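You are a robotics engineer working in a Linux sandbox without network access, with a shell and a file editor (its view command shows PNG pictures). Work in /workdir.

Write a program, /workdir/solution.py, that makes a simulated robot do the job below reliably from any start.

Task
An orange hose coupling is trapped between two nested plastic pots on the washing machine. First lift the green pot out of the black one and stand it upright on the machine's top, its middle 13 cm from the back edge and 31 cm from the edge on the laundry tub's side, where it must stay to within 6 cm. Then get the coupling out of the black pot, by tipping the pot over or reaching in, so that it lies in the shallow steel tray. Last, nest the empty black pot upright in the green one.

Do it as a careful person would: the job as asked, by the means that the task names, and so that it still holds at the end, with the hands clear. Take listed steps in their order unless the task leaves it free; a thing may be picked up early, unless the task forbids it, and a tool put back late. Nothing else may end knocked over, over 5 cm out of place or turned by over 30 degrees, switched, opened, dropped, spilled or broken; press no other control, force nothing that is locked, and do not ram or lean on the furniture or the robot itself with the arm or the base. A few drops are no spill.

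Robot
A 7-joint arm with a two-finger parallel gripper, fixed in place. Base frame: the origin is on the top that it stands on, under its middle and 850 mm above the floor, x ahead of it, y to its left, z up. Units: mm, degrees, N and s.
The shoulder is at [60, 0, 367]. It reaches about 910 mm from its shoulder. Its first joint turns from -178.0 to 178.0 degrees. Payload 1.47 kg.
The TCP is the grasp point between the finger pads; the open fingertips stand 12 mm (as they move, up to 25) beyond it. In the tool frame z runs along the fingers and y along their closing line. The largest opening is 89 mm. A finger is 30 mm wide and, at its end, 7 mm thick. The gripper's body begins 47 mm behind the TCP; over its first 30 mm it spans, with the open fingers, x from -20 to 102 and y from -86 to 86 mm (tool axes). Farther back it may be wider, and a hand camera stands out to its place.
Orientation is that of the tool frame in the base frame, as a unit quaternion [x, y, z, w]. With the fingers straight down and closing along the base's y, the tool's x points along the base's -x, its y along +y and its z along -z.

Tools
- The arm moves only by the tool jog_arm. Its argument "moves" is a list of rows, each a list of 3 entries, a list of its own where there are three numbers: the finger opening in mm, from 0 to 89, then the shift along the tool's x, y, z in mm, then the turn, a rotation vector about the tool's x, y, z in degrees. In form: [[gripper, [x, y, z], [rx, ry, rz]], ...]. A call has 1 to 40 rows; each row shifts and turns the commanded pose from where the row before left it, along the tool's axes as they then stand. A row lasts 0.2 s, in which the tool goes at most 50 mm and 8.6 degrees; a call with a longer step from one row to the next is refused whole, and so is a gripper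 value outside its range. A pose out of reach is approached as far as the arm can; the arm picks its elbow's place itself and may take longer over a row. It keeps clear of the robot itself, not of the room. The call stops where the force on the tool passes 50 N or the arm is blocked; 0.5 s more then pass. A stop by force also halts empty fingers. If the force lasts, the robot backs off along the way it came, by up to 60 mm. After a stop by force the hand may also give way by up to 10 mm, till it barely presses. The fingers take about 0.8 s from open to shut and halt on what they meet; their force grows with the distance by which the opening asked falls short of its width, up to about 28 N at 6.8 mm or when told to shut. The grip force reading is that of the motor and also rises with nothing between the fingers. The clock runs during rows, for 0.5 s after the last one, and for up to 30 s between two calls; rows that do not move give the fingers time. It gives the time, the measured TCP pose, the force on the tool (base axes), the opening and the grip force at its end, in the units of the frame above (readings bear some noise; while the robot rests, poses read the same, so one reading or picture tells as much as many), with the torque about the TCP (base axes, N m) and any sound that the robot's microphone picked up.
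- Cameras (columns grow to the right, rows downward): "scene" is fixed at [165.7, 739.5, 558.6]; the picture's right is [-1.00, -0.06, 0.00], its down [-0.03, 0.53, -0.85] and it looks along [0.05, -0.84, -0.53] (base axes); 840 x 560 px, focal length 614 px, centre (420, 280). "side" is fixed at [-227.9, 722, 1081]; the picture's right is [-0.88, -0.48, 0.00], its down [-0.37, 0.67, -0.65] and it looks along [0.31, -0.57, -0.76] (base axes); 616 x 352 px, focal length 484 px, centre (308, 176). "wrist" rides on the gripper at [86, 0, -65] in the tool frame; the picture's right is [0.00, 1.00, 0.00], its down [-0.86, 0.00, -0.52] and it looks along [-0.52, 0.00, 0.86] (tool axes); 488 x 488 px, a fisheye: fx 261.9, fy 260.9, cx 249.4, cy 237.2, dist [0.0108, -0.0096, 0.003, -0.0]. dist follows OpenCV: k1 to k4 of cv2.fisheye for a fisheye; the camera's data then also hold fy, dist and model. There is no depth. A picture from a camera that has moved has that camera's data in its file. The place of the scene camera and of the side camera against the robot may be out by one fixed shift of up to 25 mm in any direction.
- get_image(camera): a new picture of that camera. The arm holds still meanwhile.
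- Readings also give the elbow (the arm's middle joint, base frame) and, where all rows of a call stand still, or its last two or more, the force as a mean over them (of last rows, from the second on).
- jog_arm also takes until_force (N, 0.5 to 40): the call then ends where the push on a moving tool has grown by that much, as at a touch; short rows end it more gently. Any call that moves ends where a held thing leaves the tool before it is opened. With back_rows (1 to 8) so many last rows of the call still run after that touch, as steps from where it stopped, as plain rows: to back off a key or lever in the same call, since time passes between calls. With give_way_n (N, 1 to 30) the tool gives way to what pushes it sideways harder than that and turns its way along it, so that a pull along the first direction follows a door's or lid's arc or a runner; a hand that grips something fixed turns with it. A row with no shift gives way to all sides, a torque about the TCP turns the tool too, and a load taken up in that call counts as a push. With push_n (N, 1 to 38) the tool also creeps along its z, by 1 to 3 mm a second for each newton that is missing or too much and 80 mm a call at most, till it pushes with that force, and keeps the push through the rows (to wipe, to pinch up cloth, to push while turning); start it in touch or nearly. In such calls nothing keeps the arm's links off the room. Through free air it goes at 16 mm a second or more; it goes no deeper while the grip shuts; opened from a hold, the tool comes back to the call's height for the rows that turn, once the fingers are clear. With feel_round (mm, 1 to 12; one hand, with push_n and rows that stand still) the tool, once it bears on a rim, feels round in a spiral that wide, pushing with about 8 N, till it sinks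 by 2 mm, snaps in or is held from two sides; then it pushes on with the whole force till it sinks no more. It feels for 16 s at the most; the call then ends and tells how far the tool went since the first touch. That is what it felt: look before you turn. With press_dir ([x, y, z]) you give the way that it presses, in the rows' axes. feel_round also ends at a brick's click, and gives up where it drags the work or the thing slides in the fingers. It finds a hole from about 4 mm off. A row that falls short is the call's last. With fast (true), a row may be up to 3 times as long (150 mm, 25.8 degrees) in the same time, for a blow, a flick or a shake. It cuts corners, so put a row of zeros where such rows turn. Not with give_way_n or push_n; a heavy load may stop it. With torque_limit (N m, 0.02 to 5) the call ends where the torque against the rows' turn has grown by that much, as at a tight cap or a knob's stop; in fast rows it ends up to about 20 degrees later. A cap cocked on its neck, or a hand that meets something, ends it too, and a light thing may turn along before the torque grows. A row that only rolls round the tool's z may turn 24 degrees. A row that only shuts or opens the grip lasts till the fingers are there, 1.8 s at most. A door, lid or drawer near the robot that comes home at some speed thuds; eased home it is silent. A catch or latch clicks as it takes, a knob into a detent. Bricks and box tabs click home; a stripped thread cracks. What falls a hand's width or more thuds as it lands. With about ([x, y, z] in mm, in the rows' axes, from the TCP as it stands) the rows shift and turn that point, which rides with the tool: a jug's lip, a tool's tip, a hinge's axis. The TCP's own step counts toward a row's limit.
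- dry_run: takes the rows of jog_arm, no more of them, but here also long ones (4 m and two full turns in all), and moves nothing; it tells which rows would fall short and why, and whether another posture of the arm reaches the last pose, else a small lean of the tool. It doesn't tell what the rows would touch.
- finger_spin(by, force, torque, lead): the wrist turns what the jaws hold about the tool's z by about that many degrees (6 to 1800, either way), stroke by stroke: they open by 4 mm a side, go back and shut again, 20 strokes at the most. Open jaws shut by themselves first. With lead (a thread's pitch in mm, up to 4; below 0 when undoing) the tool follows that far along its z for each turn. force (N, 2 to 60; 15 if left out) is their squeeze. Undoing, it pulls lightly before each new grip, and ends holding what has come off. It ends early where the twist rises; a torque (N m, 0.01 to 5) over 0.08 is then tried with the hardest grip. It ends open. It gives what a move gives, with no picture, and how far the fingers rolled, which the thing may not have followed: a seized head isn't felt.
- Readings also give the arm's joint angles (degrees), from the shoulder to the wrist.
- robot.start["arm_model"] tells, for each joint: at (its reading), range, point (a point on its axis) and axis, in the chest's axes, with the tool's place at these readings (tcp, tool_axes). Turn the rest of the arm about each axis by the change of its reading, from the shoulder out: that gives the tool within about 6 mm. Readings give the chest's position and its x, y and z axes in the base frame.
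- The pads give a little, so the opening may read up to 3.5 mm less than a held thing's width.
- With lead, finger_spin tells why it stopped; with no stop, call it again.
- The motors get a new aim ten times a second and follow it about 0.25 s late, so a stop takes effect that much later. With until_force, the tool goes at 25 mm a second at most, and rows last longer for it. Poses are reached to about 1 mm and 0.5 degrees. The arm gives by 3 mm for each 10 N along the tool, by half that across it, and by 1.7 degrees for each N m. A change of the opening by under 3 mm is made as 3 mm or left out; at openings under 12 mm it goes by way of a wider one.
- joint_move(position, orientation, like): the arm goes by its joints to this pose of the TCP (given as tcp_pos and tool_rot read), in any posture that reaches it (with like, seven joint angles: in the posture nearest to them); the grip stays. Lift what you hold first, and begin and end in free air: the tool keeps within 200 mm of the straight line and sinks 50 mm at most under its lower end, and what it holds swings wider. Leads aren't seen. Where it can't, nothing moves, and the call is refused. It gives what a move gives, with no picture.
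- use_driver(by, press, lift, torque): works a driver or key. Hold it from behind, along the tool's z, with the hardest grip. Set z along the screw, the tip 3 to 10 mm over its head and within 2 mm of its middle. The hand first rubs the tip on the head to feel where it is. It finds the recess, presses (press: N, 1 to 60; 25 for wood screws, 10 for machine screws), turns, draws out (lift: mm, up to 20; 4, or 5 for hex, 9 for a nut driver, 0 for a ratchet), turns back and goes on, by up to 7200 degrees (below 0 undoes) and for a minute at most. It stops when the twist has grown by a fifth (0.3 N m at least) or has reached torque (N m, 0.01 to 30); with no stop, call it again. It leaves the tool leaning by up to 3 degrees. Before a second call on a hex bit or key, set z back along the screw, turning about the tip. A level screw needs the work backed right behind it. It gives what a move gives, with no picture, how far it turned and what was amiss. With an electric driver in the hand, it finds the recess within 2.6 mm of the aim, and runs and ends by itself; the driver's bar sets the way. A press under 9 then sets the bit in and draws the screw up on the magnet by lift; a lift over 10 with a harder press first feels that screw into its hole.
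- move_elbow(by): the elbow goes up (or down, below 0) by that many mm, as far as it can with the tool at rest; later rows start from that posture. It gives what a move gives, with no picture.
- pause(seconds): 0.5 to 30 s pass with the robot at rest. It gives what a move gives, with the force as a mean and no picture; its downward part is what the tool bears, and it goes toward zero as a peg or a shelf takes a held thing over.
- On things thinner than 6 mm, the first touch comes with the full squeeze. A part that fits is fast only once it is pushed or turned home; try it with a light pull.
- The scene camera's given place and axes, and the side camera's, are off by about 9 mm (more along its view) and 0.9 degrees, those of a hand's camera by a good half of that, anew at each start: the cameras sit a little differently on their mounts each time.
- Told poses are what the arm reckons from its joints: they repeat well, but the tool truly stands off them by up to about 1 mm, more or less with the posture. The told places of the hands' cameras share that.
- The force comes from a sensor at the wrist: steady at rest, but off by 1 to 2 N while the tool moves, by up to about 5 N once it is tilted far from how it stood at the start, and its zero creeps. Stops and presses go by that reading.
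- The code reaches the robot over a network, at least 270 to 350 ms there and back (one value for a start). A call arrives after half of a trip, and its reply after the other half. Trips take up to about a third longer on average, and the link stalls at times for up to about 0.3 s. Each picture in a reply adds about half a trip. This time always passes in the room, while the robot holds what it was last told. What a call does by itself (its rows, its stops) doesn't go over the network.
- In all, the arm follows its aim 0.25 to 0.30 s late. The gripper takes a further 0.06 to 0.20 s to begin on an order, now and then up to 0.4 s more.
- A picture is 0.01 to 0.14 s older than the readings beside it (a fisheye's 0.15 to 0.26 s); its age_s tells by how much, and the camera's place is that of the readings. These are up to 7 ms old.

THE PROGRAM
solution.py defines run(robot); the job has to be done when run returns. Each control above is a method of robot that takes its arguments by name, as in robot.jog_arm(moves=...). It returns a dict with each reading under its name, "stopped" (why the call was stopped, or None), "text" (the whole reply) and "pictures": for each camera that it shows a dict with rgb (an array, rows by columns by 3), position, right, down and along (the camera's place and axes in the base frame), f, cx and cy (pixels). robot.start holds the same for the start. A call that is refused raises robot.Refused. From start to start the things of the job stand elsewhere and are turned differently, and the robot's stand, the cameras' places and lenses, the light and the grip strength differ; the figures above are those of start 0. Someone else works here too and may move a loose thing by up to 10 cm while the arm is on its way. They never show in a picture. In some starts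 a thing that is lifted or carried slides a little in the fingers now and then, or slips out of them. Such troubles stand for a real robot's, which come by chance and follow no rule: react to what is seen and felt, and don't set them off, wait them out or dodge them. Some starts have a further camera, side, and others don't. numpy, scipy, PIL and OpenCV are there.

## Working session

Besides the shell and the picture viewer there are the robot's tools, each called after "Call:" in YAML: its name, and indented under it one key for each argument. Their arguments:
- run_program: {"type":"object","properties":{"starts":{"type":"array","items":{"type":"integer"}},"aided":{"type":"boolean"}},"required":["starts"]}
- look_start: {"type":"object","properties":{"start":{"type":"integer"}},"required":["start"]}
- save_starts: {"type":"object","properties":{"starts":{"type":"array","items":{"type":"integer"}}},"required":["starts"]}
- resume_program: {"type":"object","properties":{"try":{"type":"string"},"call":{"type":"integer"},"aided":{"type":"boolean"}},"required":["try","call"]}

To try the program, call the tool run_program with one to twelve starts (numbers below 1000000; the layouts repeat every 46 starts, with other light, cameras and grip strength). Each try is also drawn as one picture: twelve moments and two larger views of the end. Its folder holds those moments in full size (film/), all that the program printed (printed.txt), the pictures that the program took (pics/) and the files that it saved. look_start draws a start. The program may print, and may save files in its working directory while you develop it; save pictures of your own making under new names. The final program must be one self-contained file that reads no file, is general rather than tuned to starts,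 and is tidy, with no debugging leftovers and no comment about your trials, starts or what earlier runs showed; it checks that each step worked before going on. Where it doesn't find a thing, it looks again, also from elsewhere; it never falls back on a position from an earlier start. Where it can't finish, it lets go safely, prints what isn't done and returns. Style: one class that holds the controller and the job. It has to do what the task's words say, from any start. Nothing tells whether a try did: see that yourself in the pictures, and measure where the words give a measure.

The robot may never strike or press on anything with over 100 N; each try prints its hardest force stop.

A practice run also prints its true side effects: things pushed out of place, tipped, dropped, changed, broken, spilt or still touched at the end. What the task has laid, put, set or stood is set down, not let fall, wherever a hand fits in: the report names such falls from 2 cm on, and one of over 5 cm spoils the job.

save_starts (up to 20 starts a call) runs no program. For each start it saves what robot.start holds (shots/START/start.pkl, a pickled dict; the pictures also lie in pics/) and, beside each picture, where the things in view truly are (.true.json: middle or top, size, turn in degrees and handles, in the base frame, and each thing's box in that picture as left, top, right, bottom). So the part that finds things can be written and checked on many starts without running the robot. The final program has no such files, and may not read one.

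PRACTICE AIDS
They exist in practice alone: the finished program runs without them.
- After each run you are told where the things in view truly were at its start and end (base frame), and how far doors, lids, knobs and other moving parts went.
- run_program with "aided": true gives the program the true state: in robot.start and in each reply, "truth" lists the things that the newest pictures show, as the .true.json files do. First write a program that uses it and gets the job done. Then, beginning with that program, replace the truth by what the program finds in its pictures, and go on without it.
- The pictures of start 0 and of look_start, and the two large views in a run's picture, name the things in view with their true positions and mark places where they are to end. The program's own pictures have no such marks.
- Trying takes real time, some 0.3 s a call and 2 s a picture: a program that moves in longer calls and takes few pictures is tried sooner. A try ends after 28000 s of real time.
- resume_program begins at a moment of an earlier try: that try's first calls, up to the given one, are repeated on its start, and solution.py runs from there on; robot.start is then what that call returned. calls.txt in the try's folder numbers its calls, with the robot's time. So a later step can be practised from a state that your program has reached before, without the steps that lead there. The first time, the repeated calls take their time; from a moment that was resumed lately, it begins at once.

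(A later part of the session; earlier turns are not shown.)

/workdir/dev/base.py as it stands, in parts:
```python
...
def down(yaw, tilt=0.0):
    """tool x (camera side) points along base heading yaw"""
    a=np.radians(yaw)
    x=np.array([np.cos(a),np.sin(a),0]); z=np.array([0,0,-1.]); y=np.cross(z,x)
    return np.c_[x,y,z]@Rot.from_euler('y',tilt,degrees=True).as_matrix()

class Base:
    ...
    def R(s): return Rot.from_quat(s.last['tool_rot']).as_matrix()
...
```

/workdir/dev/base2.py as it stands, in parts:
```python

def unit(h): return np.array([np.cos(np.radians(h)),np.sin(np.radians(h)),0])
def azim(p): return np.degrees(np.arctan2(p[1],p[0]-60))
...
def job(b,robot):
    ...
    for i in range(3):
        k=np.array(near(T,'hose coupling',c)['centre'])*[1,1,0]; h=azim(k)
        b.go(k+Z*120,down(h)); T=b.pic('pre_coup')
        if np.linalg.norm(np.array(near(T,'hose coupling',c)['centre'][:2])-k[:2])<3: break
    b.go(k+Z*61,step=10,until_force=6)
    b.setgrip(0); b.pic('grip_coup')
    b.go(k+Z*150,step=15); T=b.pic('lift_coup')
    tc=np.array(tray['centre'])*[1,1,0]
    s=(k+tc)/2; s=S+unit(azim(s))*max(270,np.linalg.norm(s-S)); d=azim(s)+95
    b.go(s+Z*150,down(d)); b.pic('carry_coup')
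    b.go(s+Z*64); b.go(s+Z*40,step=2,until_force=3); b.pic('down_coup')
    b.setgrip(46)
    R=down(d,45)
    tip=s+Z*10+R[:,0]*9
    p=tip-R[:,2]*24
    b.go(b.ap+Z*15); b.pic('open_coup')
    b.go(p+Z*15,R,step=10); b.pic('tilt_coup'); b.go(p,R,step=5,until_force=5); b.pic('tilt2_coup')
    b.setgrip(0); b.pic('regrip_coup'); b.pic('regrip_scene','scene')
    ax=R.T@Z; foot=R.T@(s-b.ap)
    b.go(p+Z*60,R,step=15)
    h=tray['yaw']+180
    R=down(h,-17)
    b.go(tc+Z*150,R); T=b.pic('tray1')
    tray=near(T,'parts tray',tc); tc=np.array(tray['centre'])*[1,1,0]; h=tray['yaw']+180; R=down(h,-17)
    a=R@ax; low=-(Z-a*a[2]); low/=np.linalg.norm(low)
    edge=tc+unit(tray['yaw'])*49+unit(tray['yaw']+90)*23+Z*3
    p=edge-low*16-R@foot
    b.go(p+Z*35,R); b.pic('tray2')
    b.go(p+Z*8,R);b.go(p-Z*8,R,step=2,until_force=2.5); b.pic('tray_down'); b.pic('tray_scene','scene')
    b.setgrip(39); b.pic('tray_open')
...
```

View /tmp/a.png

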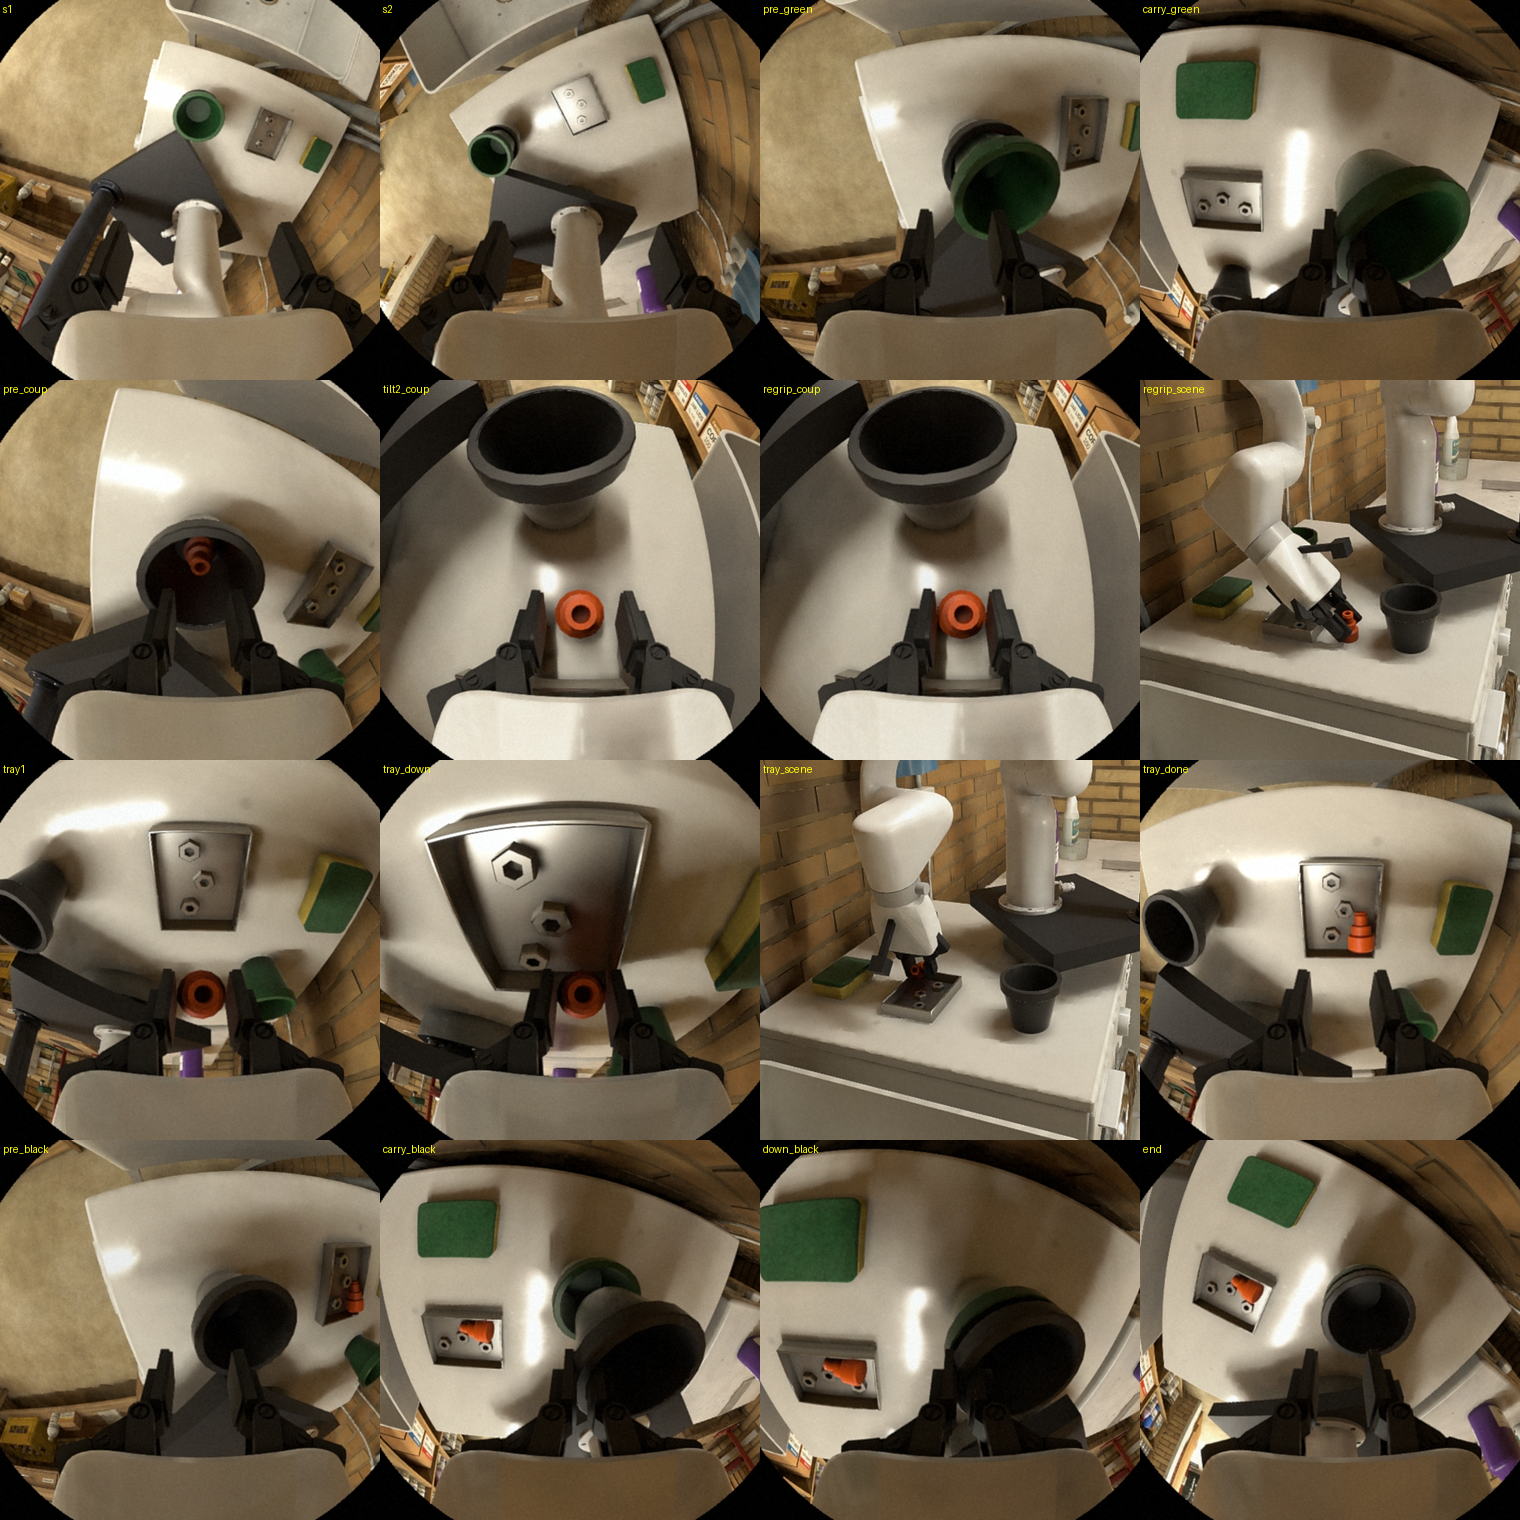

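```bash
cd /workdir; python3 - <<'E'
s=open('dev/base2.py').read()
s=s.replace("d=azim(s)+95","d=azim(s)+55").replace("R=down(d,45)","R=down(d,52)").replace("tip=s+Z*10+R[:,0]*9","tip=s+Z*13+R[:,0]*3").replace("down(h,-17)","down(h,-10)")
s=s.replace("def unit(h)","import builtins\n_f=open('out.txt','w')\ndef print(*a): builtins.print(*a,file=_f,flush=True)\ndef unit(h)")
open('dev/base2.py','w').write(s)
E
cat dev/base.py dev/base2.py > solution.py
```

```text
(no output)
```

Call:
run_program:
  starts: [0,2,3,5,6,7,12,15]
  aided: true

```text
start 0: the program ran to its end; ended at 143 s after 90 calls; force stops 0; side effects: none; picture: runs/007_start0/film.png
truly, at the start (base frame, mm): plastic pot middle [173.0, 252.0, 93.0], turned -135.0 degrees; washing machine top top [180.0, -67.0, 0.0], turned -135.0 degrees; parts tray middle [300.0, 110.0, 11.0], turned -135.0 degrees; plastic pot middle [172.0, 252.0, 41.0], turned -135.0 degrees; sponge middle [413.0, -3.0, 16.0]; tap spout middle [759.0, 273.0, 280.0], turned to 0.0 degrees (shut 0.0, open 60.0); hex nut middle [304.0, 108.0, 8.0], turned -115.0 degrees; hex nut middle [317.0, 142.0, 8.0], turned -135.0 degrees; hex nut middle [269.0, 94.0, 8.0], turned -95.0 degrees; cold tap middle [770.0, 173.0, 81.0], turned to 0.0 degrees (shut 0.0, open 85.0)
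truly, at the end (base frame, mm): plastic pot middle [256.0, -196.0, 41.0], turned 146.0 degrees; washing machine top top [180.0, -67.0, 0.0], turned -135.0 degrees; hose coupling middle [303.0, 77.0, 17.0], turned -28.0 degrees; parts tray middle [300.0, 110.0, 11.0], turned -135.0 degrees; plastic pot middle [173.0, 252.0, 41.0], turned -135.0 degrees; sponge middle [413.0, -3.0, 16.0]; hex nut middle [270.0, 93.0, 8.0], turned -95.0 degrees; hex nut middle [304.0, 107.0, 8.0], turned -115.0 degrees; hand towel middle [209.0, -342.0, 447.0], its own corners [[287.0, -257.0, 334.0], [123.0, -407.0, 339.0], [138.0, -422.0, 332.0], [294.0, -271.0, 338.0]], 6% lying open; hex nut middle [318.0, 142.0, 8.0], turned -135.0 degrees
truly, parts that move: tap spout turns from 0 (shut) to 60 (open) degrees: 0 at the start, 0 to 0 on the way, 0 at the end; cold tap turns from 0 (shut) to 85 (open) degrees: 0 at the start, 0 to 0 on the way, 0 at the end; washing machine soap drawer slides from 0 (shut) to 200 (open) mm: 0 at the start, 0 to 0 on the way, 0 at the end; washing machine program dial turns from 0 (shut) to 315 (open) degrees: 0 at the start, 0 to 0 on the way, 0 at the end

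start 2: the program ran to its end; ended at 130 s after 88 calls; force stops 0; side effects: none; picture: runs/007_start2/film.png
truly, at the start (base frame, mm): plastic pot middle [235.0, 331.0, 93.0], turned -135.0 degrees; washing machine top top [251.0, 4.0, 0.0], turned -135.0 degrees; parts tray middle [362.0, 190.0, 11.0], turned -135.0 degrees; plastic pot middle [235.0, 331.0, 41.0], turned -135.0 degrees; hex nut middle [380.0, 221.0, 8.0], turned -135.0 degrees; hex nut middle [366.0, 187.0, 8.0], turned -115.0 degrees; hex nut middle [332.0, 173.0, 8.0], turned -95.0 degrees; sponge middle [475.0, 76.0, 16.0]; tap spout middle [830.0, 344.0, 280.0], turned to 0.0 degrees (shut 0.0, open 60.0)
truly, at the end (base frame, mm): plastic pot middle [338.0, -102.0, 41.0], turned 153.0 degrees; washing machine top top [251.0, 4.0, 0.0], turned -135.0 degrees; hose coupling middle [362.0, 155.0, 18.0], turned -16.0 degrees; parts tray middle [361.0, 189.0, 11.0], turned -135.0 degrees; plastic pot middle [338.0, -102.0, 67.0], turned 150.0 degrees; sponge middle [475.0, 76.0, 16.0]; hex nut middle [331.0, 173.0, 8.0], turned -95.0 degrees; hand towel middle [280.0, -272.0, 447.0], its own corners [[356.0, -185.0, 334.0], [196.0, -338.0, 339.0], [209.0, -353.0, 332.0], [365.0, -200.0, 338.0]], 6% lying open; hex nut middle [366.0, 186.0, 8.0], turned -114.0 degrees; hex nut middle [379.0, 221.0, 8.0], turned -135.0 degrees
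truly, parts that move: tap spout turns from 0 (shut) to 60 (open) degrees: 0 at the start, 0 to 0 on the way, 0 at the end; washing machine soap drawer slides from 0 (shut) to 200 (open) mm: 0 at the start, 0 to 0 on the way, 0 at the end; washing machine program dial turns from 0 (shut) to 315 (open) degrees: 0 at the start, 0 to 0 on the way, 0 at the end; washing machine power button slides from 0 (shut) to 2 (open) mm: -0 at the start, -0 to -0 on the way, -0 at the end

start 3: the program ran to its end; ended at 132 s after 88 calls; force stops 0; side effects: pressed on towel rail with the arm or base; picture: runs/007_start3/film.png
truly, at the start (base frame, mm): plastic pot middle [200.0, 242.0, 93.0], turned -135.0 degrees; washing machine top top [216.0, 39.0, 0.0], turned -135.0 degrees; parts tray middle [327.0, 101.0, 11.0], turned -135.0 degrees; plastic pot middle [200.0, 243.0, 41.0], turned -135.0 degrees; hand towel middle [245.0, -236.0, 447.0], its own corners [[330.0, -160.0, 334.0], [159.0, -301.0, 339.0], [174.0, -317.0, 332.0], [331.0, -166.0, 338.0]], 6% lying open; sponge middle [441.0, -12.0, 16.0]; hex nut middle [297.0, 85.0, 8.0], turned -95.0 degrees; hex nut middle [332.0, 98.0, 8.0], turned -115.0 degrees; hex nut middle [345.0, 133.0, 8.0], turned -135.0 degrees
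truly, at the end (base frame, mm): plastic pot middle [304.0, -68.0, 41.0], turned 158.0 degrees; washing machine top top [216.0, 39.0, 0.0], turned -135.0 degrees; hose coupling middle [322.0, 63.0, 17.0], turned -52.0 degrees; parts tray middle [324.0, 102.0, 11.0], turned -136.0 degrees; plastic pot middle [199.0, 243.0, 41.0], turned -135.0 degrees; sponge middle [441.0, -12.0, 16.0]; hex nut middle [273.0, 91.0, 8.0], turned -113.0 degrees; hex nut middle [329.0, 99.0, 8.0], turned -116.0 degrees; hex nut middle [342.0, 134.0, 8.0], turned -136.0 degrees; hand towel middle [237.0, -244.0, 447.0], its own corners [[312.0, -156.0, 325.0], [149.0, -311.0, 332.0], [166.0, -329.0, 338.0], [329.0, -170.0, 345.0]], 6% lying open
truly, parts that move: washing machine soap drawer slides from 0 (shut) to 200 (open) mm: 0 at the start, 0 to 0 on the way, 0 at the end; washing machine program dial turns from 0 (shut) to 315 (open) degrees: 0 at the start, 0 to 0 on the way, 0 at the end; washing machine power button slides from 0 (shut) to 2 (open) mm: -0 at the start, -0 to -0 on the way, -0 at the end; washing machine start button slides from 0 (shut) to 2 (open) mm: -0 at the start, -0 to -0 on the way, -0 at the end

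start 5: the program ran to its end; ended at 135 s after 88 calls; force stops 0; side effects: none; picture: runs/007_start5/film.png
truly, at the start (base frame, mm): plastic pot middle [199.0, 296.0, 93.0], turned -135.0 degrees; washing machine top top [216.0, -32.0, 0.0], turned -135.0 degrees; parts tray middle [326.0, 155.0, 11.0], turned -135.0 degrees; plastic pot middle [199.0, 296.0, 41.0], turned -135.0 degrees; hex nut middle [330.0, 152.0, 8.0], turned -115.0 degrees; hex nut middle [296.0, 139.0, 8.0], turned -95.0 degrees; hex nut middle [344.0, 187.0, 8.0], turned -135.0 degrees; sponge middle [439.0, 42.0, 16.0]; hand towel middle [244.0, -307.0, 447.0], its own corners [[322.0, -221.0, 334.0], [159.0, -371.0, 339.0], [173.0, -387.0, 332.0], [330.0, -235.0, 338.0]], 6% lying open
truly, at the end (base frame, mm): plastic pot middle [306.0, -137.0, 41.0], turned 151.0 degrees; washing machine top top [216.0, -32.0, 0.0], turned -135.0 degrees; hose coupling middle [326.0, 118.0, 17.0], turned -40.0 degrees; parts tray middle [325.0, 154.0, 11.0], turned -135.0 degrees; plastic pot middle [306.0, -137.0, 66.0], turned 151.0 degrees; sponge middle [439.0, 42.0, 16.0]; hex nut middle [295.0, 138.0, 8.0], turned -95.0 degrees; hand towel middle [245.0, -307.0, 447.0], its own corners [[322.0, -221.0, 334.0], [160.0, -372.0, 339.0], [174.0, -388.0, 332.0], [330.0, -235.0, 338.0]], 6% lying open; hex nut middle [330.0, 151.0, 8.0], turned -115.0 degrees; hex nut middle [343.0, 186.0, 8.0], turned -135.0 degrees
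truly, parts that move: washing machine soap drawer slides from 0 (shut) to 200 (open) mm: 0 at the start, 0 to 0 on the way, 0 at the end; washing machine program dial turns from 0 (shut) to 315 (open) degrees: 0 at the start, 0 to 0 on the way, 0 at the end; washing machine power button slides from 0 (shut) to 2 (open) mm: -0 at the start, -0 to -0 on the way, -0 at the end

start 6: the program ran to its end; ended at 126 s after 88 calls; force stops 1, the hardest at 50 N; side effects: none; picture: runs/007_start6/film.png
truly, at the start (base frame, mm): plastic pot middle [237.0, 208.0, 93.0], turned -135.0 degrees; washing machine top top [251.0, 4.0, 0.0], turned -135.0 degrees; parts tray middle [364.0, 67.0, 11.0], turned -135.0 degrees; plastic pot middle [237.0, 209.0, 41.0], turned -135.0 degrees; hex nut middle [382.0, 99.0, 8.0], turned -135.0 degrees; hex nut middle [334.0, 51.0, 8.0], turned -95.0 degrees; hex nut middle [368.0, 64.0, 8.0], turned -115.0 degrees; washing machine soap drawer middle [242.0, 275.0, -80.0], slid to 0.0 (shut 0.0, open 200.0)
truly, at the end (base frame, mm): plastic pot middle [341.0, -100.0, 41.0], turned 164.0 degrees; washing machine top top [251.0, 4.0, 0.0], turned -135.0 degrees; hose coupling middle [365.0, 33.0, 17.0], turned -39.0 degrees; parts tray middle [364.0, 67.0, 11.0], turned -135.0 degrees; plastic pot middle [341.0, -101.0, 67.0], turned 162.0 degrees; sponge middle [477.0, -46.0, 16.0]; hex nut middle [334.0, 50.0, 8.0], turned -95.0 degrees; hex nut middle [369.0, 65.0, 8.0], turned -112.0 degrees; hex nut middle [382.0, 98.0, 8.0], turned -135.0 degrees; hand towel middle [280.0, -272.0, 447.0], its own corners [[357.0, -186.0, 334.0], [194.0, -336.0, 339.0], [208.0, -351.0, 332.0], [365.0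, -200.0, 338.0]], 6% lying open
truly, parts that move: washing machine soap drawer slides from 0 (shut) to 200 (open) mm: 0 at the start, 0 to 0 on the way, 0 at the end; washing machine program dial turns from 0 (shut) to 315 (open) degrees: 0 at the start, 0 to 0 on the way, 0 at the end

start 7: the program ran to its end; ended at 131 s after 88 calls; force stops 0; side effects: none; picture: runs/007_start7/film.png
truly, at the start (base frame, mm): plastic pot middle [259.0, 231.0, 93.0], turned -135.0 degrees; washing machine top top [180.0, -67.0, 0.0], turned -135.0 degrees; parts tray middle [387.0, 90.0, 11.0], turned -135.0 degrees; plastic pot middle [259.0, 231.0, 41.0], turned -135.0 degrees; hand towel middle [209.0, -342.0, 447.0], its own corners [[287.0, -257.0, 334.0], [123.0, -407.0, 339.0], [138.0, -422.0, 332.0], [294.0, -271.0, 338.0]], 6% lying open; hex nut middle [356.0, 74.0, 8.0], turned -95.0 degrees; sponge middle [500.0, -23.0, 16.0]; hex nut middle [391.0, 87.0, 8.0], turned -115.0 degrees; hex nut middle [404.0, 122.0, 8.0], turned -135.0 degrees
truly, at the end (base frame, mm): plastic pot middle [268.0, -172.0, 41.0], turned 167.0 degrees; washing machine top top [180.0, -67.0, 0.0], turned -135.0 degrees; hose coupling middle [387.0, 56.0, 17.0], turned -32.0 degrees; parts tray middle [387.0, 89.0, 11.0], turned -135.0 degrees; plastic pot middle [268.0, -172.0, 66.0], turned 167.0 degrees; hex nut middle [357.0, 73.0, 8.0], turned -95.0 degrees; sponge middle [500.0, -23.0, 16.0]; hex nut middle [391.0, 87.0, 8.0], turned -114.0 degrees; hand towel middle [209.0, -342.0, 447.0], its own corners [[288.0, -258.0, 334.0], [124.0, -407.0, 339.0], [139.0, -423.0, 332.0], [295.0, -271.0, 338.0]], 6% lying open; hex nut middle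 [405.0, 121.0, 8.0], turned -135.0 degrees
truly, parts that move: washing machine soap drawer slides from 0 (shut) to 200 (open) mm: 0 at the start, 0 to 0 on the way, 0 at the end; washing machine program dial turns from 0 (shut) to 315 (open) degrees: 0 at the start, 0 to 0 on the way, 0 at the end; cold tap turns from 0 (shut) to 85 (open) degrees: 0 at the start, 0 to 0 on the way, 0 at the end; tap spout turns from 0 (shut) to 60 (open) degrees: 0 at the start, 0 to 0 on the way, 0 at the end

start 12: the program ran to its end; ended at 128 s after 88 calls; force stops 0; side effects: none; picture: runs/007_start12/film.png
truly, at the start (base frame, mm): plastic pot middle [327.0, 298.0, 93.0], turned -135.0 degrees; washing machine top top [251.0, 4.0, 0.0], turned -135.0 degrees; parts tray middle [454.0, 157.0, 11.0], turned -135.0 degrees; plastic pot middle [327.0, 298.0, 41.0], turned -135.0 degrees; hand towel middle [280.0, -272.0, 447.0], its own corners [[357.0, -186.0, 334.0], [194.0, -336.0, 339.0], [208.0, -351.0, 332.0], [365.0, -200.0, 338.0]], 6% lying open; hex nut middle [424.0, 141.0, 8.0], turned -95.0 degrees; sponge middle [567.0, 44.0, 16.0]; hex nut middle [458.0, 154.0, 8.0], turned -115.0 degrees; hex nut middle [472.0, 189.0, 8.0], turned -135.0 degrees
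truly, at the end (base frame, mm): plastic pot middle [343.0, -102.0, 41.0], turned 167.0 degrees; washing machine top top [251.0, 4.0, 0.0], turned -135.0 degrees; hose coupling middle [453.0, 123.0, 17.0], turned -32.0 degrees; parts tray middle [453.0, 156.0, 11.0], turned -135.0 degrees; plastic pot middle [343.0, -102.0, 67.0], turned 165.0 degrees; hex nut middle [423.0, 140.0, 8.0], turned -95.0 degrees; sponge middle [567.0, 44.0, 16.0]; hex nut middle [458.0, 154.0, 8.0], turned -114.0 degrees; hand towel middle [280.0, -272.0, 447.0], its own corners [[358.0, -186.0, 333.0], [194.0, -338.0, 339.0], [209.0, -353.0, 332.0], [367.0, -200.0, 338.0]], 6% lying open; hex nut middle [471.0, 188.0, 8.0], turned -135.0 degrees
truly, parts that move: washing machine soap drawer slides from 0 (shut) to 200 (open) mm: 0 at the start, 0 to 0 on the way, 0 at the end; washing machine program dial turns from 0 (shut) to 315 (open) degrees: 0 at the start, 0 to 0 on the way, 0 at the end; cold tap turns from 0 (shut) to 85 (open) degrees: 0 at the start, 0 to 0 on the way, 0 at the end; tap spout turns from 0 (shut) to 60 (open) degrees: 0 at the start, 0 to 0 on the way, 0 at the end

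start 15: the program ran to its end; ended at 133 s after 88 calls; force stops 0; side effects: none; picture: runs/007_start15/film.png
truly, at the start (base frame, mm): plastic pot middle [284.0, 30.0, 93.0], turned 180.0 degrees; washing machine top top [180.0, -125.0, 0.0], turned 180.0 degrees; parts tray middle [274.0, -160.0, 11.0], turned 180.0 degrees; plastic pot middle [284.0, 30.0, 41.0], turned 180.0 degrees
truly, at the end (base frame, mm): plastic pot middle [169.0, -265.0, 41.0], turned 111.0 degrees; washing machine top top [180.0, -125.0, 0.0], turned 180.0 degrees; hose coupling middle [251.0, -186.0, 17.0], turned -80.0 degrees; parts tray middle [273.0, -161.0, 11.0], turned 179.0 degrees; plastic pot middle [169.0, -264.0, 66.0], turned 111.0 degrees; sponge middle [274.0, -320.0, 16.0]; hex nut middle [240.0, -151.0, 8.0], turned -141.0 degrees; hex nut middle [275.0, -166.0, 8.0], turned -159.0 degrees; hex nut middle [308.0, -152.0, 8.0], turned 179.0 degrees; hand towel middle [6.0, -340.0, 447.0], its own corners [[121.0, -334.0, 334.0], [-100.0, -325.0, 339.0], [-101.0, -346.0, 332.0], [117.0, -350.0, 338.0]], 6% lying open
truly, parts that move: washing machine soap drawer slides from 0 (shut) to 200 (open) mm: 0 at the start, 0 to 0 on the way, 0 at the end; washing machine program dial turns from 0 (shut) to 315 (open) degrees: 0 at the start, 0 to 0 on the way, 0 at the end
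```

```bash
cd /workdir; cat > dev/brief.py <<'E'
import sys,re
L=open(sys.argv[1]+'/out.txt').read().splitlines()
a,b=int(sys.argv[2]),int(sys.argv[3])
for l in L[a:b]:
    if l.startswith('[{'): continue
    l=re.sub(r", \('part', [^)]*\)",'',l).replace('.0,',',').replace('.0]',']').replace("'",'').replace('plas, ','').replace(', ',',')
    print(re.sub(' +',' ',l)[:150])
E
echo S0; python3 dev/brief.py runs/007_start0 10 33; python3 dev/brief.py runs/007_start0 70 84; echo S3;  python3 dev/brief.py runs/007_start3 0 4; python3 dev/brief.py runs/007_start3 60 86; echo S6; grep -n "stopped" runs/007_start6/out.txt | cut -c1-170
```

```text
S0
 go [189. 288. 220.] e [ 0. 0.6 -0.1] 0.4 | 20.3 F [-0.6,-0.4,-0.4] w 88.8 j [70,0,-4,134,0,71,0] 
 T c4 [([173,252,93],0),([172,252,41],0)]
 go [173. 252. 210.] e [-0.1 -0.3 -0.5] 0.1 | 23.7 F [-0.4,0.1,-0.3] w 88.8 j [64,-28,2,165,2,44,64] 
 T c5 [([173,252,93],0),([172,252,41],0)]
 go [140. 290. 179.] e [-0.7 0. -0.6] 0.2 | 26.3 F [-0.4,-0.3,0] w 35.5 j [70,-12,10,156,-10,43,46] 
 T pre_green [([173,252,93],0),([172,252,41],0)]
 go [147. 283. 130.] e [-0.5 0.3 -0.5] 0.1 | 28.5 F [-0.2,0.6,-0.2] w 35.5 j [67,-3,10,158,-16,32,50] 
 grip 0 | 30.8 F [-0.1,0.3,0] w 6.0 j [67,-3,10,159,-16,32,50] 
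 T grip_green [([173,252,93],0),([172,252,41],0)]
 go [147. 283. 180.] e [-0.6 0.2 -0.4] 0.1 | 33.3 F [0,0.1,-0.4] w 6.0 j [72,-13,6,157,-11,43,45] 
 T lift_green [([173,252,143],0),(hose,[173,252,29],0),([172,252,41],0)]
 go [ 292. -137. 180.] e [-0.2 0.5 -0.2] 0.3 | 40.6 F [-0.1,0.4,-0.5] w 6.0 j [10,-27,-37,164,-38,46,40] 
 T carry_green [([269,-171,143],0),([172,252,41],0)]
 go [ 292. -137. 88.] e [1.2 0.3 0.3] 0.5 | 42.7 F [-0.4,-0.2,-0.3] w 6.0 j [13,3,-42,166,-36,16,40] 
 T low_green [([270,-171,51],0),([172,252,41],0)]
 go [ 292. -137. 63.] e [ 1.3 -0.2 14.5] 0.4 | 45.6 F [-0.3,-0.3,0.4] w 5.5 j [12,7,-41,166,-33,12,39] stopped in row 8: the force on the tool changed
 T down_green [([270,-171,41],0),([172,252,41],0)]
 grip 30 | 48.0 F [-0.4,0.1,-0.3] w 30.0 j [12,7,-41,166,-33,12,39] 
 go [ 301. -126. 146.] e [-0.6 0.2 0.2] 0.2 | 49.5 F [-0.2,-0.2,0.2] w 30.0 j [14,-16,-40,165,-38,37,43] 
 T rel_green [([270,-171,41],0),([172,252,41],0)]
 go [173. 252. 160.] e [0.2 0.7 1.5] 0.3 | 53.9 F [-0.2,0,0.3] w 30.0 j [75,-18,-10,167,-6,31,4] 
 T over_black [([270,-171,41],0),(hose,[173,252,29],0),([172,252,41],0)]
 go [173. 252. 120.] e [0.5 0.3 1.2] 0.3 | 56.0 F [0,-0.1,-0.1] w 34.0 j [76,-8,-11,168,-4,20,2] 
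 go [139. 291. 134.] e [ 104.9 -118.9 17. ] 7.6 | 103.8 F [-0.4,-0.3,0] w 36.0 j [173,39,-113,169,51,43,-32] 
 T pre_black [([270,-171,41],0),(hose,[303,77,17],106),([173,252,41],0)]
 go [146. 284. 85.] e [ 84.8 -95.1 56.8] 7.0 | 105.6 F [-0.3,0,0.1] w 36.0 j [175,36,-110,168,51,39,-27] 
 grip 0 | 107.7 F [-0.3,0.2,-0.1] w 0.0 j [175,36,-110,168,51,39,-26] 
 T grip_black [([270,-171,41],0),(hose,[303,77,17],106),([173,252,41],0)]
 go [146. 284. 185.] e [ 84.5 -95.8 -43.6] 6.8 | 109.3 F [-0.2,0.1,0.2] w 0.0 j [175,36,-110,168,51,39,-26] 
 T lift_black [([270,-171,41],0),(hose,[303,77,17],106),([173,252,41],0)]
 go [ 293. -136. 185.] e [-31.4 291.9 -37.6] 68.3 | 111.5 F [0,0.4,0.1] w 0.0 j [165,38,-110,167,49,42,-25] 
 T carry_black [([270,-171,41],0),(hose,[303,77,17],106),([173,252,41],0)]
 go [ 294. -137. 180.] e [-18.4 162.8 -18.5] 37.8 | 114.3 F [0.1,0.3,-0.2] w 0.0 j [163,38,-139,176,26,41,-6] 
 go [ 294. -137. 125.] e [-18.4 162.8 36.4] 37.9 | 115.3 F [-0.3,0.5,-0.1] w 0.0 j [163,38,-139,176,26,41,-7] stopped in row 1: the arm was blocked (a
 T low_black [([270,-171,41],0),(hose,[303,77,17],106),([173,252,41],0)]
 go [ 294. -137. 95.] e [0.1 0.7 0.2] 0.4 | 136.8 F [0,-0.2,0.8] w 0.0 j [63,5,-89,166,-21,17,30] stopped in row 9: the force on the tool changed by a
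 T down_black [([265,-183,40],0),(hose,[303,77,17],106),([173,252,41],0)]
S3
 jm [185.2 216.4 420. ] [ 60. -46. -0. 139. 0. 87. -0.] | 2.3 F [1.1,0.1,-0.2] w 88.8 j [-55,-42,29,144,28,98,77] the arm was blocked; the commanded p
 T s1 [([200,242,93],0),([200,243,41],0)]
 go [276. 126. 400.] e [ 8. -124.8 -54. ] 146.8 | 4.2 F [0.6,-0.2,0.2] w 88.8 j [-48,-40,24,144,26,96,81] stopped in row 1: the arm was blocked (hand 
 T s2 [([200,242,93],0),([200,243,41],0)]
 go [322. 93. 43.] e [ 0.1 0.4 11.1] 0.1 | 95.8 F [0.9,-0.4,0.4] w 0.0 j [65,47,-54,133,-125,-40,103] stopped in row 5: the force on the tool changed 
 T tray_down [([305,-65,41],0),(hose,[310,70,19],85),([199,243,41],0)]
 T tray_scene [([305,-65,41],0),(hose,[310,70,19],85),([199,243,41],0)]
 grip 39 | 99.0 F [1,-0.5,1] w 39.2 j [65,47,-54,133,-125,-40,103] 
 T tray_open [([305,-65,41],0),(hose,[318,62,20],89),([199,243,41],0)]
 go [322. 94. 104.] e [-0.3 0. 0.4] 0.2 | 101.2 F [0.7,-0.4,0] w 38.8 j [72,42,-63,134,-133,-45,108] 
 T tray_rel [([305,-65,41],0),(hose,[322,63,17],106),([199,243,41],0)]
 go [327. 101. 160.] e [-0.5 -0.7 -0.5] 0.0 | 103.1 F [0.3,0.1,0.2] w 38.8 j [84,28,-77,140,-138,-42,109] 
 T tray_done [([305,-65,41],0),(hose,[322,63,17],106),([199,243,41],0)]
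 go [169. 285. 134.] e [ 21.8 -26.8 3.5] 2.0 | 106.4 F [0.3,-0.3,0.2] w 36.0 j [123,34,-66,133,-146,-41,176] 
 T pre_black [([305,-65,41],0),(hose,[322,63,17],106),([199,243,41],0)]
 go [175. 277. 85.] e [ 16.2 -17.9 50.5] 2.1 | 108.1 F [0.6,-0.3,0.1] w 36.0 j [122,34,-65,133,-145,-41,175] 
 grip 0 | 110.0 F [0.7,-0.3,0] w 0.0 j [122,34,-65,133,-145,-41,175] 
 T grip_black [([305,-65,41],0),(hose,[322,63,17],106),([199,243,41],0)]
 go [175. 277. 185.] e [ 16. -17.9 -49.5] 2.2 | 111.8 F [0.7,-0.3,0.1] w 0.0 j [122,34,-65,133,-145,-41,175] 
 T lift_black [([305,-65,41],0),(hose,[322,63,17],106),([199,243,41],0)]
 go [329. -30. 185.] e [-0.8 0.6 0.9] 0.1 | 117.2 F [0.3,-0.5,0] w 0.0 j [71,52,-93,139,-130,-60,159] 
 T carry_black [([305,-65,41],0),(hose,[322,63,17],106),([199,243,41],0)]
 go [329. -31. 180.] e [-0.5 0.3 1. ] 0.1 | 119.0 F [0.9,-0.1,0] w 0.0 j [70,52,-92,139,-130,-59,158] 
 go [329. -31. 125.] e [-1. -0.2 1.6] 0.1 | 121.1 F [0.9,-0.5,0.2] w 0.0 j [64,52,-81,141,-123,-52,155] 
 T low_black [([305,-65,41],0),(hose,[322,63,17],106),([199,243,41],0)]
 go [329. -31. 95.] e [ 0.1 0.4 10.2] 0.1 | 125.1 F [1,-0.4,0.6] w 0.0 j [62,53,-77,141,-119,-49,153] stopped in row 13: the force on the tool changed
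 T down_black [([305,-66,40],0),(hose,[322,63,17],106),([199,243,41],0)]
 grip 30 | 127.5 F [1.3,-0.5,0.9] w 30.0 j [62,53,-77,141,-119,-49,153] 
 go [337. -19. 174.] e [-1.7 0.2 0.1] 0.1 | 128.9 F [0.6,-0.3,0.1] w 30.0 j [71,53,-90,138,-128,-59,160] 
S6
26: go [363. -66.  63.] e [ 1.   0.1 14.4] 0.2 | 41.2 F [-0.3, -0.1, 0.5] w 9.5 j [15, 12, -23, 156, -16, 19, 43] stopped in row 8: the force on the tool changed by as mu
42: go [300. 138.  64.] e [ 0.7 -0.4  2.7] 0.4 | 64.3 F [-0.4, 0.0, 0.2] w 17.3 j [51, 10, -15, 165, 25, 6, -74] stopped in row 3: the force on the tool passed its limit 
43: go [300. 138.  40.] e [ 1.1 -0.1 26.5] 0.1 | 65.5 F [-0.2, 0.1, 0.4] w 17.3 j [51, 10, -14, 165, 26, 6, -74] stopped in row 2: the force on the tool changed by as muc
61: go [353.  24.  38.] e [ 0.1  0.3 10.6] 0.5 | 87.9 F [0.1, 0.3, 0.8] w 32.0 j [102, 81, -74, 149, 89, 74, -89] stopped in row 5: the force on the tool changed by as mu
83: go [365. -65.  95.] e [ 0.6 -1.2 18.7] 0.4 | 120.1 F [-0.2, -0.2, 0.0] w 9.2 j [89, -19, -102, 153, -50, 39, 66] stopped in row 8: the force on the tool changed by as
```

```bash
cd /workdir; echo S0; python3 dev/brief.py runs/007_start0 38 70 | grep -v "^ T"| cut -c1-120; echo S6; python3 dev/brief.py runs/007_start6 17 47;  python3 - <<'E'
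import pickle
for s in (0,2,5,6,7,12,15):
    L=pickle.load(open(f'runs/007_start{s}/log.pkl','rb'))
    print(s,[(e[0][:8],e[3]['grip_width']) for e in L if e[0] in('grip_green','lift_green','carry_green','low_green','grip_coup','lift_coup','carry_coup','regrip_coup','tray1','tray2','grip_black','lift_black','carry_black','low_black')])
E
```

```text
S0
 go [249. 193. 150.] e [0.7 0.4 0.9] 0.4 | 66.9 F [-0.2,-0.1,0] w 25.2 j [74,-20,-34,168,-22,30,-40] 
 go [249. 193. 64.] e [ 0.3 -0.2 0. ] 0.4 | 69.1 F [0.2,-0.1,-0.1] w 25.2 j [76,11,-20,166,39,6,-83] 
 go [249. 193. 40.] e [ 0.6 1.2 16.5] 0.5 | 71.1 F [-0.7,-0.2,0.4] w 25.2 j [70,13,-13,164,46,4,-88] stopped in row 6: t
 grip 46 | 73.5 F [-0.5,-0.1,0.2] w 45.6 j [70,13,-13,164,46,4,-88] 
 go [249. 194. 72.] e [-1.1 -0.9 -0.3] 0.2 | 74.6 F [-0.3,-0.1,-0.1] w 45.6 j [80,8,-26,167,33,7,-78] 
 go [252. 177. 45.] e [ 0.4 -0. 0.7] 0.4 | 78.0 F [-0.6,-0.2,0] w 45.6 j [86,67,-61,160,115,110,-175] 
 go [252. 177. 30.] e [-0.4 -0. -0.4] 0.4 | 80.0 F [-0.1,-0.4,0] w 45.6 j [85,70,-57,159,118,112,-175] 
 grip 0 | 82.4 F [0,-0.4,0.5] w 34.4 j [85,70,-57,159,118,112,-175] 
 go [252. 177. 90.] e [-0.7 -0.6 0.4] 0.3 | 85.1 F [-0.5,-0.1,-0.3] w 34.4 j [94,65,-73,165,108,113,-170] 
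 go [300. 110. 150.] e [-31. 42. -38.] 51.9 | 87.6 F [-0.5,-0.6,-0.1] w 34.4 j [127,36,-98,170,95,62,-134] 
 go [289. 67. 81.] e [-0.5 -0.1 -0.1] 0.4 | 90.7 F [-0.1,0,-0.2] w 34.4 j [117,43,-78,162,68,45,-70] 
 go [289. 67. 54.] e [ 0. 0.6 -0.3] 0.3 | 92.3 F [-0.4,0.1,0.1] w 34.4 j [108,44,-67,159,75,41,-75] 
 go [289. 67. 38.] e [-0.1 0.6 10.5] 0.2 | 94.0 F [-0.2,0.2,0.7] w 34.4 j [107,44,-65,159,76,41,-75] stopped in row 4: t
 grip 39 | 96.8 F [0,-0.1,0] w 38.9 j [106,44,-65,159,76,41,-76] 
 go [289. 68. 99.] e [ 0.1 -0.5 -0.3] 0.1 | 99.3 F [-0.5,0.4,-0.5] w 38.9 j [122,36,-86,164,57,41,-64] 
 go [300. 110. 160.] e [ 0.3 -0.8 0.5] 0.4 | 101.7 F [-0.1,0.1,0.3] w 38.9 j [159,31,-125,167,42,40,-50] 
S6
 grip 0 | 28.5 F [-0.4,0,0.2] w 9.5 j [51,-4,10,159,-16,32,50] 
 T grip_green [([237,208,93],0),([237,209,41],0)]
 go [220. 245. 180.] e [-0.7 -0.3 -0.5] 0.2 | 30.9 F [-0.4,0.5,0.1] w 9.5 j [53,-14,10,158,-10,43,44] 
 T lift_green [([237,208,143],0),(hose,[237,209,29],0),([237,209,41],0)]
 go [363. -66. 180.] e [ 0.5 -0.4 0. ] 0.5 | 36.3 F [-0.1,0.1,0.2] w 9.5 j [16,-12,-24,155,-22,43,45] 
 T carry_green [([341,-100,143],0),([237,209,41],0)]
 go [363. -66. 88.] e [ 0.5 -0.1 0. ] 0.3 | 38.2 F [-0.3,0.1,-0.3] w 9.5 j [16,9,-24,156,-17,21,43] 
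 T low_green [([340,-99,51],0),([237,209,41],0)]
 go [363. -66. 63.] e [ 1. 0.1 14.4] 0.2 | 41.2 F [-0.3,-0.1,0.5] w 9.5 j [15,12,-23,156,-16,19,43] stopped in row 8: the force on the tool changed by
 T down_green [([341,-99,41],0),([237,209,41],0)]
 grip 30 | 43.3 F [-0.3,0,-0.1] w 29.6 j [15,12,-23,156,-16,19,43] 
 go [372. -55. 146.] e [-0.9 -0.3 -0.1] 0.5 | 44.6 F [0,0.1,0.2] w 29.6 j [17,-4,-24,155,-20,35,45] 
 T rel_green [([341,-99,41],0),([237,209,41],0)]
 go [237. 208. 160.] e [-1.6 -0.1 -0.3] 0.3 | 49.6 F [-0.4,0.2,0.2] w 29.6 j [53,-19,-4,168,-3,31,2] 
 T over_black [([341,-99,41],0),(hose,[237,209,29],0),([237,209,41],0)]
 go [237. 209. 120.] e [-1. -1. -1.1] 0.1 | 51.3 F [-0.5,-0.1,0.5] w 33.7 j [53,-8,-4,169,-2,19,2] 
 T pre_coup [([341,-99,41],0),(hose,[237,209,29],0),([237,209,41],0)]
 go [237. 209. 61.] e [-1.6 -0.7 -0.8] 0.1 | 55.2 F [-0.2,0,0.1] w 33.7 j [52,10,-1,167,3,2,-2] 
 grip 0 | 57.0 F [0.1,-0.1,1.1] w 24.5 j [52,10,-1,167,3,2,-2] 
 T grip_coup [([341,-99,41],0),(hose,[236,209,29],0),([236,209,41],0)]
 go [237. 209. 150.] e [-1.3 -0.7 -0.3] 0.1 | 59.6 F [-0.3,0,-0.1] w 17.3 j [57,-17,-9,168,-6,28,4] 
 T lift_coup [([341,-99,41],0),(hose,[236,209,106],0),([236,209,41],0)]
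 go [300. 138. 150.] e [-0.7 -0.5 -0.9] 0.3 | 62.0 F [0.3,0.1,-0.5] w 17.3 j [52,-17,-26,167,-16,29,-44] 
 T carry_coup [([341,-99,41],0),(hose,[300,138,105],0),([236,209,41],0)]
 go [300. 138. 64.] e [ 0.7 -0.4 2.7] 0.4 | 64.3 F [-0.4,0,0.2] w 17.3 j [51,10,-15,165,25,6,-74] stopped in row 3: the force on the tool passed its l
 go [300. 138. 40.] e [ 1.1 -0.1 26.5] 0.1 | 65.5 F [-0.2,0.1,0.4] w 17.3 j [51,10,-14,165,26,6,-74] stopped in row 2: the force on the tool changed b
 T down_coup [([341,-99,41],0),(hose,[302,139,23],0),([236,209,41],0)]
 grip 46 | 67.9 F [-0.1,0,0.1] w 45.9 j [51,10,-14,165,26,6,-74] 
 go [302. 138. 82.] e [-0.4 -0.4 0.1] 0.1 | 68.9 F [-0.5,0,0.1] w 45.9 j [58,5,-24,167,14,9,-65] 
 T open_coup [([341,-99,41],0),(hose,[302,139,23],0),([236,209,41],0)]
0 [('grip_gre', 6.0), ('lift_gre', 6.0), ('carry_gr', 6.0), ('low_gree', 6.0), ('grip_cou', 25.2), ('lift_cou', 25.2), ('carry_co', 25.2), ('regrip_c', 34.4), ('tray1', 34.4), ('tray2', 34.4), ('grip_bla', 0.0), ('lift_bla', 0.0), ('carry_bl', 0.0), ('low_blac', 0.0)]
2 [('grip_gre', 7.6), ('lift_gre', 7.6), ('carry_gr', 7.6), ('low_gree', 7.6), ('grip_cou', 25.8), ('lift_cou', 25.8), ('carry_co', 25.8), ('regrip_c', 33.4), ('tray1', 33.4), ('tray2', 33.4), ('grip_bla', 6.1), ('lift_bla', 6.1), ('carry_bl', 6.1), ('low_blac', 6.1)]
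5 [('grip_gre', 6.5), ('lift_gre', 6.5), ('carry_gr', 6.5), ('low_gree', 6.5), ('grip_cou', 26.5), ('lift_cou', 26.5), ('carry_co', 26.5), ('regrip_c', 34.0), ('tray1', 34.0), ('tray2', 34.0), ('grip_bla', 6.5), ('lift_bla', 6.5), ('carry_bl', 6.5), ('low_blac', 6.5)]
6 [('grip_gre', 9.5), ('lift_gre', 9.5), ('carry_gr', 9.5), ('low_gree', 9.5), ('grip_cou', 24.5), ('lift_cou', 17.3), ('carry_co', 17.3), ('regrip_c', 32.0), ('tray1', 32.0), ('tray2', 32.0), ('grip_bla', 9.5), ('lift_bla', 9.5), ('carry_bl', 9.2), ('low_blac', 9.2)]
7 [('grip_gre', 9.5), ('lift_gre', 9.5), ('carry_gr', 9.5), ('low_gree', 9.5), ('grip_cou', 24.0), ('lift_cou', 24.0), ('carry_co', 24.0), ('regrip_c', 32.0), ('tray1', 32.0), ('tray2', 32.0), ('grip_bla', 9.5), ('lift_bla', 9.5), ('carry_bl', 9.5), ('low_blac', 9.5)]
12 [('grip_gre', 9.5), ('lift_gre', 9.5), ('carry_gr', 9.5), ('low_gree', 9.5), ('grip_cou', 24.5), ('lift_cou', 24.5), ('carry_co', 24.5), ('regrip_c', 32.0), ('tray1', 32.0), ('tray2', 32.0), ('grip_bla', 9.5), ('lift_bla', 9.5), ('carry_bl', 9.5), ('low_blac', 9.5)]
15 [('grip_gre', 9.6), ('lift_gre', 9.6), ('carry_gr', 9.6), ('low_gree', 9.6), ('grip_cou', 24.8), ('lift_cou', 24.8), ('carry_co', 24.8), ('regrip_c', 32.0), ('tray1', 32.0), ('tray2', 32.0), ('grip_bla', 9.2), ('lift_bla', 9.2), ('carry_bl', 8.1), ('low_blac', 8.1)]
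```

View /workdir/runs/007_start3/film.png

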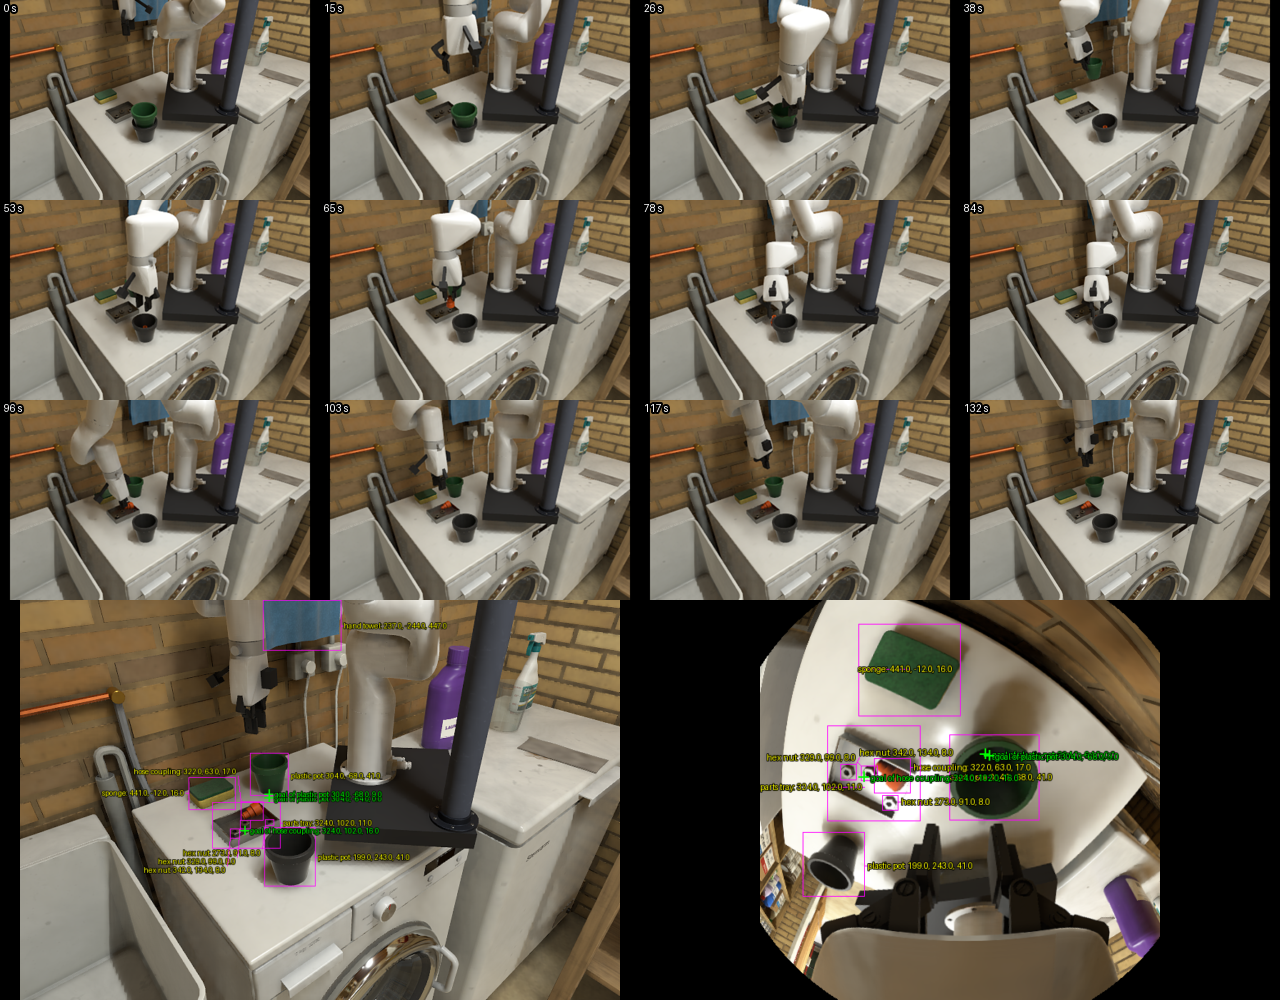

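```bash
cd /workdir; cat > dev/t1.py <<'E'
import pickle,numpy as np,cv2,glob
from types import SimpleNamespace as NS
def mk(p):
    rgb=p['rgb'].astype(np.float32)
    ok=rgb.max(2)<245; b=rgb.min(2); thr=np.percentile(b[ok],88); w=np.median(rgb[ok&(b>=thr)],0)
    return NS(rgb=rgb/w,pos=np.array(p['position']),rot=np.c_[p['right'],p['down'],p['along']],f=np.array([p['f'],p.get('fy',p['f'])]),c=np.array([p['cx'],p['cy']]),dist=p.get('dist'),w=w)
def project(v,P):
    q=(P-v.pos)@v.rot; r=np.hypot(q[...,0],q[...,1])+1e-9; t=np.arctan2(r,q[...,2])
    k=v.dist; td=t*(1+t*t*(k[0]+t*t*(k[1]+t*t*(k[2]+t*t*k[3]))))
    return v.c+v.f*q[...,:2]*(td/r)[...,None]
if __name__=='__main__':
  rows=[]
  for s in (0,6,7,15):
    L=pickle.load(open(f'runs/007_start{s}/log.pkl','rb'))
    top=[t for t in L[0][4] if t['name']=='washing machine top'][0]
    a=np.radians(top['yaw']); ex=np.array([np.cos(a),np.sin(a),0]); ey=np.array([-ex[1],ex[0],0])
    g=np.arange(-400,400,2.)
    row=[]
    for e,z in zip([L[0],L[1],L[1]],(0,0,95)):
        P=np.array(top['top'])+g[None,:,None]*ex-g[:,None,None]*ey+[0,0,z]
        if z: P=np.array([0,0,z])+g[None,:,None]*np.array([1,0,0])-g[:,None,None]*np.array([0,1,0])
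        v=mk(e[2]); uv=project(v,P).astype(np.float32); print(s,v.w)
        o=(np.clip(cv2.remap(v.rgb,uv,None,cv2.INTER_LINEAR)*200,0,255)).astype(np.uint8)
        if not z: cv2.rectangle(o,(50,200-137),(350,200+137),(255,0,0),1)
        else: cv2.rectangle(o,(200-75,200-75),(200+75,200+75),(255,0,0),1)
        row.append(o)
    rows.append(np.hstack(row))
  cv2.imwrite('/tmp/a.png',np.vstack(rows)[...,::-1])
E
python3 dev/t1.py
```

```text
0 [179. 172. 161.]
0 [207. 199. 187.]
0 [207. 199. 187.]
6 [173. 163. 146.]
6 [175. 165. 147.]
6 [175. 165. 147.]
7 [189. 173. 153.]
7 [210. 194. 171.]
7 [210. 194. 171.]
15 [212. 200. 177.]
15 [229. 214. 188.]
15 [229. 214. 188.]
```

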